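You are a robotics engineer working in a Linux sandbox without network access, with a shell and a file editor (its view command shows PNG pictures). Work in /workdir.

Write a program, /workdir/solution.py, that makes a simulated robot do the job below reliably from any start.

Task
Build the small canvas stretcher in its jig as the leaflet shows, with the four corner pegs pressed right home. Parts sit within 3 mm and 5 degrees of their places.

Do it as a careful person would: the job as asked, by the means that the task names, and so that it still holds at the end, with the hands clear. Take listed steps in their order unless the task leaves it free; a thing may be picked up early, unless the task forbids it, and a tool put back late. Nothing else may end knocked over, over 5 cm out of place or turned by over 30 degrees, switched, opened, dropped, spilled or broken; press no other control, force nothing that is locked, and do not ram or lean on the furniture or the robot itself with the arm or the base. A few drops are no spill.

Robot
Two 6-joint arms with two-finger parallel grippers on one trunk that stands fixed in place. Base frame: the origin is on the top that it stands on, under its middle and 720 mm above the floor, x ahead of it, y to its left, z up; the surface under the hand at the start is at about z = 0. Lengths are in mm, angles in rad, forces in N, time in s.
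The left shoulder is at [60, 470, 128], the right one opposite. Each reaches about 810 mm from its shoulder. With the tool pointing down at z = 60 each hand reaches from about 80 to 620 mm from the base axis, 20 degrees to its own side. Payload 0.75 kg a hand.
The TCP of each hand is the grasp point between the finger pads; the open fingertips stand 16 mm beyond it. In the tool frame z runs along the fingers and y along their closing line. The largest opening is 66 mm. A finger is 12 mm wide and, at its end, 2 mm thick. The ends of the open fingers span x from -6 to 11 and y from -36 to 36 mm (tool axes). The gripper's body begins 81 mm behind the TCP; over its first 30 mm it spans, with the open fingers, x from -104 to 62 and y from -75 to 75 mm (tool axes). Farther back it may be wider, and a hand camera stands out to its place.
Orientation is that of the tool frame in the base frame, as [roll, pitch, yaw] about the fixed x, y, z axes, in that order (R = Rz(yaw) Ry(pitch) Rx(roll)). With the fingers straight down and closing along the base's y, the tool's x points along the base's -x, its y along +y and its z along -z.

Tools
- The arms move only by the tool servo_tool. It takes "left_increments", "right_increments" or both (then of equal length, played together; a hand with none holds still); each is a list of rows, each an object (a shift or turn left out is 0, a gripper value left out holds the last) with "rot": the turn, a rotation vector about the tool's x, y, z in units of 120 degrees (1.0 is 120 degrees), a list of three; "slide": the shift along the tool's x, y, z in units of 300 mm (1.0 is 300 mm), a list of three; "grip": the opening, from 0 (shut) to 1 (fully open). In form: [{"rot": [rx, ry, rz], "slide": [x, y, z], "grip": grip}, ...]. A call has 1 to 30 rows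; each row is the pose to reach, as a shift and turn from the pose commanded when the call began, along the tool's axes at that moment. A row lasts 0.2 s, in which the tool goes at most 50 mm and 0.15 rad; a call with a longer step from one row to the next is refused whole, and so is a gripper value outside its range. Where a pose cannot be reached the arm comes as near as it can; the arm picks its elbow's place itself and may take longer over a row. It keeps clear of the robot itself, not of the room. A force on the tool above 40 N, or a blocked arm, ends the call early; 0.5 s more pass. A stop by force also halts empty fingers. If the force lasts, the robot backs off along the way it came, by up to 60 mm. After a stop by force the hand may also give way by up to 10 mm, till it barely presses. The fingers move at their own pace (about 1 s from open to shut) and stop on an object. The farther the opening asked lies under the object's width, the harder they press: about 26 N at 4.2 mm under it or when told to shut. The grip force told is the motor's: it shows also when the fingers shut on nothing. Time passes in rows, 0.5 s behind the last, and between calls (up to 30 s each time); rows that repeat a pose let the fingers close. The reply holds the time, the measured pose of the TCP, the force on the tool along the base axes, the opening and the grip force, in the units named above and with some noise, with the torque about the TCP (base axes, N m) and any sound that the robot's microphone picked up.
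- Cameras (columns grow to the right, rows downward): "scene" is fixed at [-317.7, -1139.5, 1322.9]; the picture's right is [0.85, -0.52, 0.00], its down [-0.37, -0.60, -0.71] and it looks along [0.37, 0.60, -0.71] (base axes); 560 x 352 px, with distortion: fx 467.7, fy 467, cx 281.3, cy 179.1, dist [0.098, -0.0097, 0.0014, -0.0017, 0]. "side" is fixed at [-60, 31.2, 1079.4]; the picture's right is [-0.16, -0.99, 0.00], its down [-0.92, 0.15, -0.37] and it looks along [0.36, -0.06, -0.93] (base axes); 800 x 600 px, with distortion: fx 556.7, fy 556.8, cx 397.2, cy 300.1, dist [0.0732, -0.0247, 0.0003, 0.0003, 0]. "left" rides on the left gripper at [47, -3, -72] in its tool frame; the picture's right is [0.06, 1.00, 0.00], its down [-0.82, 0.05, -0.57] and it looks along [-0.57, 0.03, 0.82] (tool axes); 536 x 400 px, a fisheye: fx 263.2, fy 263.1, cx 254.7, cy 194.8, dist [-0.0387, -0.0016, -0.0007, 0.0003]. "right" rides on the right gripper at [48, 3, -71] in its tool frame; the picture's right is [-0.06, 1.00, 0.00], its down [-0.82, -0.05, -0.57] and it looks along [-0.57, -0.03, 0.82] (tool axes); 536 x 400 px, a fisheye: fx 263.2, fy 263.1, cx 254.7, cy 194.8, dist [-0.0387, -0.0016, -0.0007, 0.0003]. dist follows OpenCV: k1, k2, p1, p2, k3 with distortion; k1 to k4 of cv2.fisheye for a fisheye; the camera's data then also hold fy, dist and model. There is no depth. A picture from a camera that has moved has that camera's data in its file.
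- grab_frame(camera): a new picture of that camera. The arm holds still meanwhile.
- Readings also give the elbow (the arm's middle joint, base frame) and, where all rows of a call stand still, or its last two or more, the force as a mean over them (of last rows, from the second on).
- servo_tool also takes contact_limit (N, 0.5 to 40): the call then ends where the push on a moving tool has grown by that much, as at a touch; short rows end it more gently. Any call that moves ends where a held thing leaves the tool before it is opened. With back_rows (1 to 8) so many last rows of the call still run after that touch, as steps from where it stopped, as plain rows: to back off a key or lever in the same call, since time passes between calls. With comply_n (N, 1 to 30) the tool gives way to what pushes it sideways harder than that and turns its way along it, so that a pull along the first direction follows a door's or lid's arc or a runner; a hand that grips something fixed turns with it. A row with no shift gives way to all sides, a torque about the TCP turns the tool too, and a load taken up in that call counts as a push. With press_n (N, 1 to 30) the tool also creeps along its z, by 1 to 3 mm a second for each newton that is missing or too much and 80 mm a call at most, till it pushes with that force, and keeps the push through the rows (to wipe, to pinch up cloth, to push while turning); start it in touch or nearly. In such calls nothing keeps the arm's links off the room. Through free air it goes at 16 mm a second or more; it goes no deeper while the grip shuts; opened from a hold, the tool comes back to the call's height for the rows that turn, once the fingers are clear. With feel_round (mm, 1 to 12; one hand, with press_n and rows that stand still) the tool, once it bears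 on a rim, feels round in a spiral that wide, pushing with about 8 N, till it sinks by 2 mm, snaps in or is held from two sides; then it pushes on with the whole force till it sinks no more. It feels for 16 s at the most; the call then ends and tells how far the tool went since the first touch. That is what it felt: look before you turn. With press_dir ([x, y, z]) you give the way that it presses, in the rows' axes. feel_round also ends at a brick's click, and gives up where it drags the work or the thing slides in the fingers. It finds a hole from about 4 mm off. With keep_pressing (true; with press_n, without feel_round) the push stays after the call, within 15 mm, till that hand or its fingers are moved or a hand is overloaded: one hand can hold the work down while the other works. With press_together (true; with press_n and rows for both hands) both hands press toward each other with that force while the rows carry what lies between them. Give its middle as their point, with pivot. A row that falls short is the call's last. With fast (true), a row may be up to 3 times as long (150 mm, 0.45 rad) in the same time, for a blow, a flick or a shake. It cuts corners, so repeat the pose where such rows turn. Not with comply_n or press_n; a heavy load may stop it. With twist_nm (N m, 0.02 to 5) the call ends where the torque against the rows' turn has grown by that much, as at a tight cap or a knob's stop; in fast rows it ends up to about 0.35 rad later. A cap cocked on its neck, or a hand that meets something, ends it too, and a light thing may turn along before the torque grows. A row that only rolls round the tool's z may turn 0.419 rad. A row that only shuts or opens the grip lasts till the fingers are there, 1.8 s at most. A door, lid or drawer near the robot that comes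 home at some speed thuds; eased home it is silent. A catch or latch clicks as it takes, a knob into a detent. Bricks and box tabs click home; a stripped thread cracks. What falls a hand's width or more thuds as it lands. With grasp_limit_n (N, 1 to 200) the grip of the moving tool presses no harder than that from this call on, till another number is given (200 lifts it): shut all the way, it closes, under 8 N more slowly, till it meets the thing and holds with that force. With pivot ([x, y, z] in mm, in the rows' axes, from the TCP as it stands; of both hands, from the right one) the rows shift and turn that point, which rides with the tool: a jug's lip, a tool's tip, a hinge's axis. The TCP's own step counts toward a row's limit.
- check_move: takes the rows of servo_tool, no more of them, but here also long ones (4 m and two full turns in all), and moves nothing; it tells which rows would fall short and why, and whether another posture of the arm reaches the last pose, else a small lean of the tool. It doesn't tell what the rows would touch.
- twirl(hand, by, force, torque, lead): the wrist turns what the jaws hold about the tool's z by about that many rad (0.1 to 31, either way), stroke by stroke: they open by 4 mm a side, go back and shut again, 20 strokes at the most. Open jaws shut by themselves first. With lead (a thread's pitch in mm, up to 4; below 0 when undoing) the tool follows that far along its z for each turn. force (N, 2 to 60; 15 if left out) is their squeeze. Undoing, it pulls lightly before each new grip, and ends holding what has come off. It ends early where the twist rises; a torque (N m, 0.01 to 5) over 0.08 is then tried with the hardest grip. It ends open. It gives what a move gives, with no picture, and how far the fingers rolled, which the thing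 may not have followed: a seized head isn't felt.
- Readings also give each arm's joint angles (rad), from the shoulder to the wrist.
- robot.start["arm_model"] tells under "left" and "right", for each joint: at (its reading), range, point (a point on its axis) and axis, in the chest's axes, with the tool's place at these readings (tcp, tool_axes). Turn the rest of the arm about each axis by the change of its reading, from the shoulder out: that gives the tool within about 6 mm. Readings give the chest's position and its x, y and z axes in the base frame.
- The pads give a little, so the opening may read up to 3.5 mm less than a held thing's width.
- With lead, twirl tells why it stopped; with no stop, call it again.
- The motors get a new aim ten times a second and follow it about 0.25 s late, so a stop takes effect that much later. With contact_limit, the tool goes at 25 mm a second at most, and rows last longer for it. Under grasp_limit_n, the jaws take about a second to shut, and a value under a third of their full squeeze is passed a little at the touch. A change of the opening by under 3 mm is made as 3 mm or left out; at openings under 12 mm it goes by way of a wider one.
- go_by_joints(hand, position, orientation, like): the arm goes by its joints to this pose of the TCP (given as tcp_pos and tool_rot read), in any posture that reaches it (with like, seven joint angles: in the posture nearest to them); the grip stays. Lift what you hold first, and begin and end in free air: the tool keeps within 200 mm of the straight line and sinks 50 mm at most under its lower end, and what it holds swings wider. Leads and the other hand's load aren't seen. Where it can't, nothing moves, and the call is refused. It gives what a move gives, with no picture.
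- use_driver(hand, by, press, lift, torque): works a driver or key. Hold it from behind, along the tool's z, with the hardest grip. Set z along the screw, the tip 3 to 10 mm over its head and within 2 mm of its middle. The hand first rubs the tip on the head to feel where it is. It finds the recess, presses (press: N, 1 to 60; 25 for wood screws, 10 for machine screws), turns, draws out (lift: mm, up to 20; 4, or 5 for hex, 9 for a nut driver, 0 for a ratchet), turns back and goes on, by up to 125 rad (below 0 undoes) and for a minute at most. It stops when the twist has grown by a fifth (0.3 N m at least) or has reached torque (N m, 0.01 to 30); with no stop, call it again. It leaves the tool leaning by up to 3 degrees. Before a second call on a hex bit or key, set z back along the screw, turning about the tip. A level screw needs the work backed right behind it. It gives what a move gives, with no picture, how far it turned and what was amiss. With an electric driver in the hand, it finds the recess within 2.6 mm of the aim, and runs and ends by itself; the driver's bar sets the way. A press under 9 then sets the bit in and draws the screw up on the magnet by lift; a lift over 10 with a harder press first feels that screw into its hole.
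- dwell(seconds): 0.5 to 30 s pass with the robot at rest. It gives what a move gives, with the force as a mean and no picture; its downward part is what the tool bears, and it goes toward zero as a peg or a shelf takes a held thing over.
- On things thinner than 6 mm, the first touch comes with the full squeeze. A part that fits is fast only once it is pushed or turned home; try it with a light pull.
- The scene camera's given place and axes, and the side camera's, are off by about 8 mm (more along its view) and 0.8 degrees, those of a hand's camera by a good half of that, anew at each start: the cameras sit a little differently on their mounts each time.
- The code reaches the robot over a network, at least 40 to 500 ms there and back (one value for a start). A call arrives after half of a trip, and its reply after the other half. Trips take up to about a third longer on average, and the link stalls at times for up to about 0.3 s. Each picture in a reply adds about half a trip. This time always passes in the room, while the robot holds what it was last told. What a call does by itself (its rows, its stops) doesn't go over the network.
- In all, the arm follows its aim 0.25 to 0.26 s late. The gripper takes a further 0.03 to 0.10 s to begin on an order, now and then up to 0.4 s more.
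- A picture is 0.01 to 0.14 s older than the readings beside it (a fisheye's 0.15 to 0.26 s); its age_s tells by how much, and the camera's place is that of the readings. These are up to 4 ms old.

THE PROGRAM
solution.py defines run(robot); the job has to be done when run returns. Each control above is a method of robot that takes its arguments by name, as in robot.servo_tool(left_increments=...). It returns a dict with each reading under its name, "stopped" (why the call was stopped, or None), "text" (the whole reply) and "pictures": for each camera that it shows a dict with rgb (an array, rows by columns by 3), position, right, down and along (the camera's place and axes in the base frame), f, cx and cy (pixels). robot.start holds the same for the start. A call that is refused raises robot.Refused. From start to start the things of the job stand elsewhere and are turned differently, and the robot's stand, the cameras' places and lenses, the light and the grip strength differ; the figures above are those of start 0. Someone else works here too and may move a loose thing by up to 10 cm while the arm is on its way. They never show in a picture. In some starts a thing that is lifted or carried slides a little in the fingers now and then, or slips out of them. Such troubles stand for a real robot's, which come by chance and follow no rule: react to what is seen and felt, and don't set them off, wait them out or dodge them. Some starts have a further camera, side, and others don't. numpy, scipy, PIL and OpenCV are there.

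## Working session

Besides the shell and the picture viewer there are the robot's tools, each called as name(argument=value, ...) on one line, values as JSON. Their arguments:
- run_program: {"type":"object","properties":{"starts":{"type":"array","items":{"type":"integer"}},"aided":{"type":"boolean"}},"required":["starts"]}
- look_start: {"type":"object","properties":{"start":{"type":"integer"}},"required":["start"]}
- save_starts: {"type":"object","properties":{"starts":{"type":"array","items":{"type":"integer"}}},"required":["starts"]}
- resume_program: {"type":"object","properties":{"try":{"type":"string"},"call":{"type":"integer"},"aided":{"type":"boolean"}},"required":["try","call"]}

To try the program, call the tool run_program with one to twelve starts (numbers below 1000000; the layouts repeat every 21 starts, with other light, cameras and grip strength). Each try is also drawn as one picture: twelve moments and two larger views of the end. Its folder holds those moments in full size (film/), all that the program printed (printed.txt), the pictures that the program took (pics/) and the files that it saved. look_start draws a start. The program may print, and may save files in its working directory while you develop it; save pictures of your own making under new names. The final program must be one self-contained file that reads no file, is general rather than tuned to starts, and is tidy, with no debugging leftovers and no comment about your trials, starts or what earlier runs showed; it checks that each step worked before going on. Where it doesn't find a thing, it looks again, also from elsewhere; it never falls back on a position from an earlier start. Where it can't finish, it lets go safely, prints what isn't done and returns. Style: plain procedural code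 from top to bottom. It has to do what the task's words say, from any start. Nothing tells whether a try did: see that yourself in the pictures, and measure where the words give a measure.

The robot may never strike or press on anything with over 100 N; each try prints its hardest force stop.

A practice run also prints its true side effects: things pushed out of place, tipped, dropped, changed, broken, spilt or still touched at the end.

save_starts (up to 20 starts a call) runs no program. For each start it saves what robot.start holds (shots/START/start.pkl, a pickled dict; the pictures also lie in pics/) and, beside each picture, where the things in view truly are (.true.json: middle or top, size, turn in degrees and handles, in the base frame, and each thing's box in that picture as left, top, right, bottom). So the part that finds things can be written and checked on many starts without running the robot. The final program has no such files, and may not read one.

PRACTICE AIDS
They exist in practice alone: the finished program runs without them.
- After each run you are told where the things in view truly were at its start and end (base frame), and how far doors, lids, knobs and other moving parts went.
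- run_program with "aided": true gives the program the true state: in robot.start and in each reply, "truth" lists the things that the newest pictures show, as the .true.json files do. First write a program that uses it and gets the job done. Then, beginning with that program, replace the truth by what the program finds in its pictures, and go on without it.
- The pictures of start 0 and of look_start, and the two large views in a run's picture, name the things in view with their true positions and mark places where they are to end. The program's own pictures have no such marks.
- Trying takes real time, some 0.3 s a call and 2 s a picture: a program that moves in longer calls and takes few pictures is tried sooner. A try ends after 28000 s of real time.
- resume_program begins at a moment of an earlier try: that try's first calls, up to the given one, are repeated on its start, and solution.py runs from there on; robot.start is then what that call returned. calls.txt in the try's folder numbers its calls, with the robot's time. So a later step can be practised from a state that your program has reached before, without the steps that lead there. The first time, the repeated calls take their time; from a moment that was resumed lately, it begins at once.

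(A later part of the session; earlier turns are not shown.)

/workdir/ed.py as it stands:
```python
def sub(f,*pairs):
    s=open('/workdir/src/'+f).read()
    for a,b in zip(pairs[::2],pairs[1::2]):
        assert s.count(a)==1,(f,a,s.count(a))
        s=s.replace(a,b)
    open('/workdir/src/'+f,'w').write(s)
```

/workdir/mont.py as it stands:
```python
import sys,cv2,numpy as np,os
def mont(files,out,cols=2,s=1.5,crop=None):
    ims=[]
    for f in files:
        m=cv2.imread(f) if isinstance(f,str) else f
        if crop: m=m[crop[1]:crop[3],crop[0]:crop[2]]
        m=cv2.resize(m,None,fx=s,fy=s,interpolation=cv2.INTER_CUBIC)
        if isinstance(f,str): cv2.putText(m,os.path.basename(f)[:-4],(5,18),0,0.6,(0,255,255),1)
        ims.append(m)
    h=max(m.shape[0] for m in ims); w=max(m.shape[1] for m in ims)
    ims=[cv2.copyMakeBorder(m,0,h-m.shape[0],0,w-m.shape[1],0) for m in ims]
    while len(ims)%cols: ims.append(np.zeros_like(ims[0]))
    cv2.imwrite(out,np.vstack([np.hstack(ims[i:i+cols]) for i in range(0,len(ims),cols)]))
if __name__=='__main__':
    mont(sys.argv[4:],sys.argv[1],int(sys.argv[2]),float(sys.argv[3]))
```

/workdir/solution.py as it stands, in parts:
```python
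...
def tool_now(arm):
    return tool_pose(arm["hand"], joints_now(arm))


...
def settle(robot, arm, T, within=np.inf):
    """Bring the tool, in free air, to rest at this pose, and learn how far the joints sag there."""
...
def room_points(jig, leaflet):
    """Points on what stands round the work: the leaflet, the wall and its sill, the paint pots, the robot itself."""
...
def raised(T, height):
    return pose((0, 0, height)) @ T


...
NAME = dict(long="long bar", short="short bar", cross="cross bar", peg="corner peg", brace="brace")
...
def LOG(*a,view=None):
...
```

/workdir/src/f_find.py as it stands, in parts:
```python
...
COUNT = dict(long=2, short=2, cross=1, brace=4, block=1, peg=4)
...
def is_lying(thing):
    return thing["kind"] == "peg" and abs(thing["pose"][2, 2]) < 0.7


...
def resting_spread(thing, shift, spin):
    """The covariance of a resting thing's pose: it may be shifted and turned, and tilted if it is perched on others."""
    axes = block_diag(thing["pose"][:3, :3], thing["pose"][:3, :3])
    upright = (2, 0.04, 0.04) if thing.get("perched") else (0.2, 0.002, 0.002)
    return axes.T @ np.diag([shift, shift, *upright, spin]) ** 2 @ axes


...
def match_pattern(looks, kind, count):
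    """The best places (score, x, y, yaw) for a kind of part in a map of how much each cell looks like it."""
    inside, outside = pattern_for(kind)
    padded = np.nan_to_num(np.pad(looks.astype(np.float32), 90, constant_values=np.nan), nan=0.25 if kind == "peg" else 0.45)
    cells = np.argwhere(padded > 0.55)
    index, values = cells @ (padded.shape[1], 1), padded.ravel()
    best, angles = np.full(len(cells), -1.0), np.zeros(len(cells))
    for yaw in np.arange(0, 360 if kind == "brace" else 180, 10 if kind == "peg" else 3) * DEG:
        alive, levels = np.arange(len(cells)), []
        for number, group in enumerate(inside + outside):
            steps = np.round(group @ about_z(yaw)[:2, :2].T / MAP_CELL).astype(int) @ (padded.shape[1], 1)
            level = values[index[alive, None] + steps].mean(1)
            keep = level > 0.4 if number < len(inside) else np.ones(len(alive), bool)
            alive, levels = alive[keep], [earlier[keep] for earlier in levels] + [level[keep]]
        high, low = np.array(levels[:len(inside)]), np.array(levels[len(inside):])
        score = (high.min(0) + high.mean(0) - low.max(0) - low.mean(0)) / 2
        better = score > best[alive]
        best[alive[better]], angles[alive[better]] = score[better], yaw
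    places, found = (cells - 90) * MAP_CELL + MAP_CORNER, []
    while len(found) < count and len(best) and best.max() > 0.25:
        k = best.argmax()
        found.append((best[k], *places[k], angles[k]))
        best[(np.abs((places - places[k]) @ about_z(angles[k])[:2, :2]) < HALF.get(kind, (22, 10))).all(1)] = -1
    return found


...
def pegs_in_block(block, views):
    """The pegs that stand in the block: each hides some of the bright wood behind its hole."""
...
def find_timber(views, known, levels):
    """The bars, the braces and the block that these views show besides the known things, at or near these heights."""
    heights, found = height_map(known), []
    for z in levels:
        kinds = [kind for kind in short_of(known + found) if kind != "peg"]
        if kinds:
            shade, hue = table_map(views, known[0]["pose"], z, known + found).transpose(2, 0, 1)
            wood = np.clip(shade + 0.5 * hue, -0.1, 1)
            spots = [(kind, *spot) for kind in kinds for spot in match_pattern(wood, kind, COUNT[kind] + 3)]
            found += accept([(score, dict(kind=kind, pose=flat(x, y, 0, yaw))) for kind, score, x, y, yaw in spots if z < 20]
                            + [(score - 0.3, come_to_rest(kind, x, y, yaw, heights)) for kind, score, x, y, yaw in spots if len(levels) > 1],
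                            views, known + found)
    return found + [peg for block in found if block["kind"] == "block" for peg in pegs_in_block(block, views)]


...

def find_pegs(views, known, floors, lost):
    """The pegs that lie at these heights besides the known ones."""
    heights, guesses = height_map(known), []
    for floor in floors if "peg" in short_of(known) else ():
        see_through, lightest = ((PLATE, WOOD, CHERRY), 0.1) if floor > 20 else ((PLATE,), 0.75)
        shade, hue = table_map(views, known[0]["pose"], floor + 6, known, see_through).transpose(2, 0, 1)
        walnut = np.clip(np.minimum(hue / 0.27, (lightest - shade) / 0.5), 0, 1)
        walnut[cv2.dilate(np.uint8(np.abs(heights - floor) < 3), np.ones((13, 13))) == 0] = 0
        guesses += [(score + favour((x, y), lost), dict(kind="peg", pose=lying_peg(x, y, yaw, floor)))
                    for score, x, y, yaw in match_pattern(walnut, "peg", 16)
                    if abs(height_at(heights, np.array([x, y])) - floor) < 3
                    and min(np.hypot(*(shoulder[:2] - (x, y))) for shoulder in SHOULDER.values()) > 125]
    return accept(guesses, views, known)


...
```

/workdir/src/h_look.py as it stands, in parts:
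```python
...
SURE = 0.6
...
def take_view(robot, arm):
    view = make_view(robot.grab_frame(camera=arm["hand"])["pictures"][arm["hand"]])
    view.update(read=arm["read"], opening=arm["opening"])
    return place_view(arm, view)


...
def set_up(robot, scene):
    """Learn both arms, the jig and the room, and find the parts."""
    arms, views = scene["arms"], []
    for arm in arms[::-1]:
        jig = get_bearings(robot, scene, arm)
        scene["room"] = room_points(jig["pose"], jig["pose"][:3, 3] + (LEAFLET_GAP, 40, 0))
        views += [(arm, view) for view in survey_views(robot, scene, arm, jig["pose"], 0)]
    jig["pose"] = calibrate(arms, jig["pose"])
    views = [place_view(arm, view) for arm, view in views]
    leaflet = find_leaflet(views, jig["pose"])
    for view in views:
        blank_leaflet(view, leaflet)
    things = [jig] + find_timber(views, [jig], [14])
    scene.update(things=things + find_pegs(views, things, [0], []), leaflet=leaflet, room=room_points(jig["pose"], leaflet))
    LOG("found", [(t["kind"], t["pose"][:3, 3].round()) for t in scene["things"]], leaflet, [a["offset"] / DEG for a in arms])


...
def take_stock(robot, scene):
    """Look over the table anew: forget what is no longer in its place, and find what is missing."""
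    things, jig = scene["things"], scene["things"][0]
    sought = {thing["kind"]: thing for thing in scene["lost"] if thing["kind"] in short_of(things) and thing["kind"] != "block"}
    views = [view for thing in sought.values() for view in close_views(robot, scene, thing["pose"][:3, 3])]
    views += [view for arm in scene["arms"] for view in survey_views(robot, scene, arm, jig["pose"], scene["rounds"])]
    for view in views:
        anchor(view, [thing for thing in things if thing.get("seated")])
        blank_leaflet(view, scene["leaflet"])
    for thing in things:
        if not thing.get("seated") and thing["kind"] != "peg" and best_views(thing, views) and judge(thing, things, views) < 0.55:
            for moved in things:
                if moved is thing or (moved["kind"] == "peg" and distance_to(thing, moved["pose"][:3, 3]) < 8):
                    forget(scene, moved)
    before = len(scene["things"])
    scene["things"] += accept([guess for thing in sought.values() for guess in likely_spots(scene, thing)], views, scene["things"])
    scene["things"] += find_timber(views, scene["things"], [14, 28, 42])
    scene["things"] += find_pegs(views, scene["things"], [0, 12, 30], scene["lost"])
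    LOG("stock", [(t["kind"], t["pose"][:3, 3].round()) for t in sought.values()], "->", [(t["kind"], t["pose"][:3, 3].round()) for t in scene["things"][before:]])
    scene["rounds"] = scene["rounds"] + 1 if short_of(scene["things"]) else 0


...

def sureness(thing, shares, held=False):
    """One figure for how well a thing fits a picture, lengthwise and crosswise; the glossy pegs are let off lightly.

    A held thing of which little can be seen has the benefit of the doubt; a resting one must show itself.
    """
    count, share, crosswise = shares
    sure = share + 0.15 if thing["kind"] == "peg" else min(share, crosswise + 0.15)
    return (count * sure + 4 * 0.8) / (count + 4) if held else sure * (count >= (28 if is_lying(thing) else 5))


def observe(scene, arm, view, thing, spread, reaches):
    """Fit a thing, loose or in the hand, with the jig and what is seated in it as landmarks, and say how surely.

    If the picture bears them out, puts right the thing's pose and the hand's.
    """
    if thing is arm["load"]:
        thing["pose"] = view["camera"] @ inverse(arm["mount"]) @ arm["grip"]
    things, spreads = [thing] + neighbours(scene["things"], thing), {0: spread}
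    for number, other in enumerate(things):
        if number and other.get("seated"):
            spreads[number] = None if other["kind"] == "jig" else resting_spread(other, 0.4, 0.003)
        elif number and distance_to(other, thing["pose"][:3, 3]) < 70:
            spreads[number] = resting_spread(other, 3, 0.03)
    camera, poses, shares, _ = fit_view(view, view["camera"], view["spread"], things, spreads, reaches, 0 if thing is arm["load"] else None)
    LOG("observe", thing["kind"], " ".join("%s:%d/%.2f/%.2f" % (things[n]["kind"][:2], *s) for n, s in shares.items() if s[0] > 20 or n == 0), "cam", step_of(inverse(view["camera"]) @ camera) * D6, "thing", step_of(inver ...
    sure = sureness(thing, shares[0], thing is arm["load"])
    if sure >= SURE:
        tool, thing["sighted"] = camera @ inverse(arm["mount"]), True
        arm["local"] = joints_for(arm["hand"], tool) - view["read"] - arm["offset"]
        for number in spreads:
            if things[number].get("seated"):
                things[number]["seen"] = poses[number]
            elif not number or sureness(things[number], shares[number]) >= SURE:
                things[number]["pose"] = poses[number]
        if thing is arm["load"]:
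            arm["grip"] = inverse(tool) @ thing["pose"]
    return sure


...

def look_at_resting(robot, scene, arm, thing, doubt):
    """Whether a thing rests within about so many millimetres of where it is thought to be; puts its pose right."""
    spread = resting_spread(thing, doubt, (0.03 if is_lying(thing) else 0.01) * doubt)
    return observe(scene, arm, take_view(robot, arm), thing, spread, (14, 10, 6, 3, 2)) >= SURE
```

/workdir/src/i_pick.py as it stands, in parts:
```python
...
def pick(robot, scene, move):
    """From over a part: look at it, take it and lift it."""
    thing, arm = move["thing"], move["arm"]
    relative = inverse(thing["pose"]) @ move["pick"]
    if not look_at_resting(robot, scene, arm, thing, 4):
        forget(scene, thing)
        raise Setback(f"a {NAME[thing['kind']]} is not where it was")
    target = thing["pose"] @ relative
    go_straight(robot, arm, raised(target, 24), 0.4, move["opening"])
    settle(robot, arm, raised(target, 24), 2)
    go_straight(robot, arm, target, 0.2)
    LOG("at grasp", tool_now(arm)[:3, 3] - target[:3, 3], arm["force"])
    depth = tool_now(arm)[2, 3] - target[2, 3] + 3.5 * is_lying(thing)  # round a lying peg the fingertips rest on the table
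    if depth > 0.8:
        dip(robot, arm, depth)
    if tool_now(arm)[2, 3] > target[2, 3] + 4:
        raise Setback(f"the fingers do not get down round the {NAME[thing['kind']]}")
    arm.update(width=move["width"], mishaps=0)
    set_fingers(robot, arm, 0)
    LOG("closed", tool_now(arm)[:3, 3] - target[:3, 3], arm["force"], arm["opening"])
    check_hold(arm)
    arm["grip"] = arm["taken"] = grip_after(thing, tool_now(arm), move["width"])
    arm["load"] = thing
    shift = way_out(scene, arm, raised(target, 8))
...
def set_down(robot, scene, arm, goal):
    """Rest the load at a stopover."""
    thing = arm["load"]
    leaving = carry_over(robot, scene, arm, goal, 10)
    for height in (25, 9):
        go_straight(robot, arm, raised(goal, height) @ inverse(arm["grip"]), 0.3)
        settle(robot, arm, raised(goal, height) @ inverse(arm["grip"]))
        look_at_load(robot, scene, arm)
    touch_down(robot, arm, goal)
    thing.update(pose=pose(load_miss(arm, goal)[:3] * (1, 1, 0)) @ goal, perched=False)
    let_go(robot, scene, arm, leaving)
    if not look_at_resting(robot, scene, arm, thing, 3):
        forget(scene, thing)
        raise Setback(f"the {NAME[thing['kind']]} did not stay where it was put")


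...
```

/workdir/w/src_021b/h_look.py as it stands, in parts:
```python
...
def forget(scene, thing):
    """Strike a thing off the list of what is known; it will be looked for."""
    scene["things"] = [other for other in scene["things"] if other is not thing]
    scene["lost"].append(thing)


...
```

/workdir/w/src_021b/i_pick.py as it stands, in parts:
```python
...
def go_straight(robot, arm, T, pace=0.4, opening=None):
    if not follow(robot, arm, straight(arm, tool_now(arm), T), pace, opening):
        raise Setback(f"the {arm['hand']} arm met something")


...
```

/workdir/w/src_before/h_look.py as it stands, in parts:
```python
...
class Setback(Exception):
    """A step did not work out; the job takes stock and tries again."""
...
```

```bash
cd /workdir; cat q2.py q6.py dev.py
```

```text
from dev import *
import dev
from PIL import Image
dev.LOG=lambda *a,view=None: print(*a)
def load_view(f,arm,opening):
    J=json.load(open(f[:-4]+'.json')); J['rgb']=np.array(Image.open(f).convert('RGB'))
    view=make_view(J)
    cam=pose(J['position'],np.array([J['right'],J['down'],J['along']]).T); tool=cam@inverse(arm['drawn_mount']); read=joints_for(arm['hand'],tool)
    view.update(read=read,opening=opening); return place_view(arm,view)
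def load_views(run,sc,a,b,anch=True):
    V=[]
    calls=[int(l.split()[0]) for l in open(f'runs/{run}/calls.txt') if 'grab_frame' in l]
    fs=[f for f in sorted(glob.glob(f'runs/{run}/pics/*.png'),key=lambda f:int(os.path.basename(f).split('_')[0])) if '/000_' not in f]
    assert len(calls)==len(fs),(len(calls),len(fs))
    for n,f in zip(calls,fs):
        h=os.path.basename(f)[:-4].split('_')[1]
        if a<=int(n)<=b and h in HANDS:
            v=load_view(f,sc['arms'][HANDS.index(h)],66); v['n']=int(n)
            if anch: anchor(v,[t for t in sc['things'] if t.get('seated')])
            V.append(v)
    return V
if __name__=='__main__':
    _,sc=pickle.load(open('runs/026_start28/s374.pkl','rb'))
    V=load_views('026_start28',sc,378,419); print([v['n'] for v in V])
    known=sc['things']
    M=table_map(V,known[0]['pose'],36,known,(PLATE,WOOD,CHERRY))
    M=np.nan_to_num(M,nan=-1)[100:320,250:470]
    ims=[np.dstack([np.uint8(np.clip(M[...,k]*80+100,0,255))]*3) for k in (0,1)]
    mont([cv2.resize(m,None,fx=2,fy=2) for m in ims]+[draw(v,1) for v in V[:2]],'w/m.png',2,1.5)
    print(find_pegs(V,known,[0,12,30],[]))
    lf=find_leaflet(V,known[0]['pose']); print(lf)
    for v in V: blank_leaflet(v,lf)
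    print(find_pegs(V,known,[0,12,30],sc['lost']))
    mont([np.uint8(draw(v,1)*(0.4+0.6*(v['room']>2))[...,None]) for v in V],'w/m.png',4,0.8)
import dev
from dev import *
dev.LOG=lambda *a:0
def scene_of(run):
    f=min(glob.glob(f'runs/{run}/s*.pkl'),key=lambda f:int(os.path.basename(f)[1:-4])); n,sc=pickle.load(open(f,'rb'))
    for a in sc['arms']: a.update(failed=[],load=None)
    return sc
def seat(sc,kinds):
    for kind in kinds:
        for t,p in zip([t for t in sc['things'] if t['kind']==kind],open_places(sc,kind)): t.update(pose=p,seated=True)
lean=lambda T:np.degrees(np.arccos(-T[2,2]*.99999))
def play_kind(scene,kind):
    out=[]
    try:
        n=0
        while open_places(scene,kind) and n<14:
            n+=1; m=next_move(scene,kind); p=m['thing']['pose'][:2,3]; m['thing']['pose']=m['goal']; m['thing']['seated']=m['seating']
            if not m['seating'] or m['cost']>2: out.append('%d,%d %s c%.1f w%d l%d/%d%s'%(*p,m['arm']['hand'][0],m['cost'],m['width'],lean(m['pick']),lean(m['put']),'' if m['seating'] else '>%d,%d,%d'%tuple(m['goal'][:3,3])))
    except Setback as e: out.append('!!!!'+str(e))
    return out
if __name__=='__main__':
  for run in sys.argv[1:]:
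    sc=scene_of(run); seat(sc,ORDER[:3]); t0=time.time()
    if run=='026_start23': min((t for t in sc['things'] if t['kind']=='peg'),key=lambda t:abs(t['pose'][1,3]+177))['pose']=lying_peg(632,-297,1.4)
    print(run,' | '.join(play_kind(sc,'peg')),'t%.0f'%(time.time()-t0),flush=True)
import pickle,glob,json,sys,time,os
os.environ.setdefault('OMP_NUM_THREADS','1')
for f in sorted(glob.glob('/workdir/src/*.py')): exec(compile(open(f).read(),f,'exec'))
from mont import mont
np.set_printoptions(linewidth=200,suppress=True,precision=2)
D6=np.array([1,1,1,57.3,57.3,57.3])
TRUE_NAME={'long stretcher bar':'long','short stretcher bar':'short','cross bar':'cross','small mitred brace':'brace','corner peg':'peg','peg block':'block'}
def truth(i):
    T={}
    for f in glob.glob(f'/workdir/shots/{i}/pics/*.true.json'):
        for t in json.load(open(f))['things']: T[(t['name'],tuple(t['centre']))]=t
    return list(T.values())
def draw(view,s=2):
    m=cv2.resize(view['rgb'][...,::-1].astype(np.uint8),None,fx=s,fy=s,interpolation=cv2.INTER_CUBIC); E=view.get('fit')
    if E:
      for p,ok in zip(E['pixel'],E['fitting']): cv2.circle(m,tuple(np.round((p+0.5)*s-0.5).astype(int).tolist()),1,(0,255,0) if ok else (0,0,255),-1)
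    return m
LOG=print
```

```bash
cd /workdir; cat src/e_fit.py | sed -n 1,110p; cat ed.py
```

```text
# ---------------------------------------------------------------- fitting shapes to a picture

# Standard deviations of what the joints leave unexplained in a camera's pose.
CAMERA_PLAY = np.array([0.4, 0.4, 0.4, 0.002, 0.002, 0.002])


def finger_edges(lens, mount, opening):
    """Points on both fingers' outlines, their pixels, and the way out of the fingers there."""
    points, tangents = [], []
    for side in (-1, 1):
        line = finger_outline(opening, side)
        for first, count in ((0, 14), (2, 6), (3, 10), (4, 10)):
            along = line[first + 1] - line[first]
            points.append(line[first] + np.outer(np.linspace(0.15, 0.85, count), along))
            tangents.append(np.tile(unit(along) * side, (count, 1)))
    points, tangents = np.concatenate(points), np.concatenate(tangents)
    pixels = to_pixels(lens, carry(inverse(mount), points))
    return points, pixels, unit(to_pixels(lens, carry(inverse(mount), points + tangents)) - pixels) @ [[0, 1], [-1, 0]]


def fit_mount(mount, views):
    """Where the camera sits on its hand, from the outline of the fingers in these views."""
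    shifts = np.stack(np.meshgrid(np.arange(-15, 16), np.arange(-12, 13), np.arange(-24, 25, 2)), -1).reshape(-1, 3)
    score = 0
    for view in views:
        points, _, across = finger_edges(view["lens"], mount, view["opening"])
        pixels = to_pixels(view["lens"], carry(inverse(mount), points[::3] - shifts[:, None]))
        rise = sample(view["shade"], pixels + 2.5 * across[::3]) - sample(view["shade"], pixels - 2.5 * across[::3])
        score = score + np.clip(rise, -0.3, 0.8).mean(1)

    def moved(step):
        return pose(step[:3]) @ mount @ pose(axes=turn(step[3:]))

    def misses(step):
        gaps = [((to_pixels(lens, carry(inverse(moved(step)), points)) - pixels) * across).sum(1) / 0.3
                for lens, points, pixels, across in marks]
        return np.concatenate(gaps + [step / (5, 5, 8, 0.006, 0.006, 0.006)])

    step = np.r_[shifts[score.argmax()], 0.0, 0, 0]
    for reach in (4.0, 2.0):
        marks = []
        for view in views:
            points, pixels, across = finger_edges(view["lens"], moved(step), view["opening"])
            where, strength = edge_peaks(view, pixels, across, np.tile((1.0, 0), (len(points), 1)), reach)
            good = strength[:, 0] > 0.25
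            marks.append((view["lens"], points[good], (pixels + across * where[:, :1])[good], across[good]))
        step = least_squares(misses, step, loss="soft_l1", x_scale="jac").x
    return moved(step)


def camera_spread(arm, read, doubt):
    """The covariance of the camera's pose, in its own axes, for joints with this doubt."""
    slopes = joint_slopes(arm["hand"], read + arm["offset"], arm["mount"])
    return slopes @ (doubt + np.diag(JOINT_PLAY ** 2)) @ slopes.T + np.diag(CAMERA_PLAY ** 2)


def fit_view(view, camera, spread, things, spreads, reaches, held=None):
    """Bring the camera and some of the things onto the picture's edges.

    spreads maps a thing's number to the covariance of its pose, or to None for a landmark; other things only hide
    what is behind them. Thing number held rides with the camera. Gives the camera, the things' poses, for each thing
    its count of edge points, the share of them that fit and that share among its crosswise edges, and last the
    weight of the landmarks on the camera's pose.
    """
    free = [number for number, own in spreads.items() if own is not None]
    priors = [camera] + [inverse(camera) @ things[n]["pose"] if n == held else things[n]["pose"] for n in free]
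    stiffness = block_diag(*[np.linalg.inv(own) for own in [spread] + [spreads[n] for n in free]])
    state = list(priors)

    def in_camera(number):
        T = state[1 + free.index(number)] if number in free else things[number]["pose"]
        return T if number == held else inverse(state[0]) @ T

    for reach in reaches:
        edges = clear_edges(view, [(KIT[thing["kind"]], in_camera(n)) for n, thing in enumerate(things)], spreads)
        edges = {key: values[~edges["crease"] | (reach <= 4)] for key, values in edges.items()}
        body, across = edges["body"], edges["across"]
        if not len(body):
            return camera, [thing["pose"] for thing in things], {n: (0, 0.0, 0.0) for n in spreads}, np.zeros((6, 6))
        where, strength = edge_peaks(view, edges["pixel"], across, edges["contrast"], reach)
        sure = (strength > 0.13) * (np.minimum(strength, 0.6) / (np.minimum(strength[:, :1], 0.6) + 1e-6)) ** 1.5
        for sweep in range(5):
            slopes, shift, depth = np.zeros((len(body), len(stiffness))), np.zeros(len(body)), np.ones(len(body))
            for number in set(body):
                own, T = body == number, in_camera(number)
                seen = carry(T, edges["point"][own])
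                pixels, push = edge_slopes(view["lens"], np.eye(4), seen, across[own])
                shift[own], depth[own] = ((pixels - edges["pixel"][own]) * across[own]).sum(1), np.linalg.norm(seen, axis=1)
                if number != held:
                    slopes[own, :6] = -push
                if number in free:
                    first, push = 6 + 6 * free.index(number), push[:, :3] @ T[:3, :3]
                    slopes[own, first:first + 6] = np.c_[push, np.cross(edges["point"][own], push)]
            noise = np.hypot(0.35, 50 / depth)
            gaps = where - shift[:, None]
            trust = sure / (1 + (gaps / np.maximum(noise, reach / 2 / (1 + sweep))[:, None]) ** 2)
            best = trust.argmax(1)[:, None]
            gap = np.take_along_axis(gaps, best, 1)[:, 0]
            weight = np.take_along_axis(trust, best, 1)[:, 0] / noise ** 2 / 6
            drift = np.concatenate([step_of(inverse(prior) @ T) for prior, T in zip(priors, state)])
            steps = np.linalg.solve(slopes.T @ (slopes * weight[:, None]) + stiffness,
                                    slopes.T @ (weight * gap) - stiffness @ drift)
            state = [T @ nudge(step) for T, step in zip(state, steps.reshape(-1, 6))]
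    fitting = ((np.abs(gaps) < 2.2 * noise[:, None]) & (sure > 0.3)).any(1)
    marks = ~np.isin(body, free)
    view["fit"] = dict(edges, fitting=fitting, pixel=edges["pixel"] + across * shift[:, None])
    shares = {n: ((body == n).sum(), fitting[body == n].sum() / max(1, (body == n).sum()),
                  np.r_[fitting[(body == n) & edges["crosswise"]], 1, 1].mean()) for n in spreads}
def sub(f,*pairs):
    s=open('/workdir/src/'+f).read()
    for a,b in zip(pairs[::2],pairs[1::2]):
        assert s.count(a)==1,(f,a,s.count(a))
        s=s.replace(a,b)
    open('/workdir/src/'+f,'w').write(s)
```

```bash
cd /workdir; python3 - <<'E'
from ed import sub
sub('h_look.py',
'def observe(scene, arm, view, thing, spread, reaches):','def observe(scene, arm, view, thing, spread, reaches, trusted=False):',
'sure = sureness(thing, shares[0], thing is arm["load"])','sure = sureness(thing, shares[0], trusted or thing is arm["load"])',
'def sureness(thing, shares, held=False):','def sureness(thing, shares, trusted=False):',
'A held thing of which little can be seen has the benefit of the doubt; a resting one must show itself.','A trusted thing of which little can be seen has the benefit of the doubt; any other must show itself.',
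'/ (count + 4) if held else','/ (count + 4) if trusted else',
'''def look_at_resting(robot, scene, arm, thing, doubt):
    """Whether a thing rests within about so many millimetres of where it is thought to be; puts its pose right."""
    spread = resting_spread(thing, doubt, (0.03 if is_lying(thing) else 0.01) * doubt)
    return observe(scene, arm, take_view(robot, arm), thing, spread, (14, 10, 6, 3, 2)) >= SURE
''','''def look_at_resting(robot, scene, arm, thing, doubt, trusted=False):
    """See that a thing rests within about so many millimetres of where it is thought to be, and put its pose right."""
    spread = resting_spread(thing, doubt, (0.03 if is_lying(thing) else 0.01) * doubt)
    if observe(scene, arm, take_view(robot, arm), thing, spread, (14, 10, 6, 3, 2), trusted) < SURE:
        forget(scene, thing)
        raise Setback(f"a {NAME[thing['kind']]} is not where it was")
''')
sub('i_pick.py',
'''    if not look_at_resting(robot, scene, arm, thing, 4):
        forget(scene, thing)
        raise Setback(f"a {NAME[thing['kind']]} is not where it was")
    target = thing["pose"] @ relative
    go_straight(robot, arm, raised(target, 24), 0.4, move["opening"])
    settle(robot, arm, raised(target, 24), 2)
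    go_straight(robot, arm, target, 0.2)
''','''    look_at_resting(robot, scene, arm, thing, 4)
    for _ in range(2):
        near = raised(thing["pose"] @ relative, 24)
        go_straight(robot, arm, near, 0.4, move["opening"])
        settle(robot, arm, near, 2)
        look_at_resting(robot, scene, arm, thing, 2, True)
        target = thing["pose"] @ relative
        LOG("near", tool_now(arm)[:3, 3] - target[:3, 3])
        if np.linalg.norm(tool_now(arm)[:2, 3] - target[:2, 3]) < 3:
            break
    go_straight(robot, arm, target, 0.2)
''',
'"""From over a part: look at it, take it and lift it."""','"""From over a part: look at it, come near and look again, take it and lift it."""',
'''    if not look_at_resting(robot, scene, arm, thing, 3):
        forget(scene, thing)
        raise Setback(f"the {NAME[thing['kind']]} did not stay where it was put")
''','''    look_at_resting(robot, scene, arm, thing, 3)
''')
sub('f_find.py',
'''    return found + [peg for block in found if block["kind"] == "block" for peg in pegs_in_block(block, views)]
''','''    return found
''',
'''def find_pegs(views, known, floors, lost):
    """The pegs that lie at these heights besides the known ones."""
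''','''def standing_pegs(views, known, lost):
    """The pegs that stand in the block besides the known ones, but for those that were twice looked for in vain."""
    def count_at(things, peg):
        return sum(thing["kind"] == "peg" and np.linalg.norm(thing["pose"][:2, 3] - peg["pose"][:2, 3]) < 12 for thing in things)

    found = [peg for block in known if block["kind"] == "block" for peg in pegs_in_block(block, views)
             if not count_at(known, peg) and count_at(lost, peg) < 2]
    return found[:COUNT["peg"] - sum(thing["kind"] == "peg" for thing in known)]


def lying_pegs(views, known, floors, lost):
    """The pegs that lie at these heights besides the known ones."""
''')
sub('h_look.py',
'''    scene.update(things=things + find_pegs(views, things, [0], []), leaflet=leaflet, room=room_points(jig["pose"], leaflet))
''','''    things += standing_pegs(views, things, [])
    scene.update(things=things + lying_pegs(views, things, [0], []), leaflet=leaflet, room=room_points(jig["pose"], leaflet))
''',
'''    scene["things"] += find_pegs(views, scene["things"], [0, 12, 30], scene["lost"])
''','''    scene["things"] += standing_pegs(views, scene["things"], scene["lost"])
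    scene["things"] += lying_pegs(views, scene["things"], [0, 12, 30], scene["lost"])
''')
E
grep -n "find_pegs" src/*; ./mk.sh; grep -c . solution.py
```

```text
1608
```

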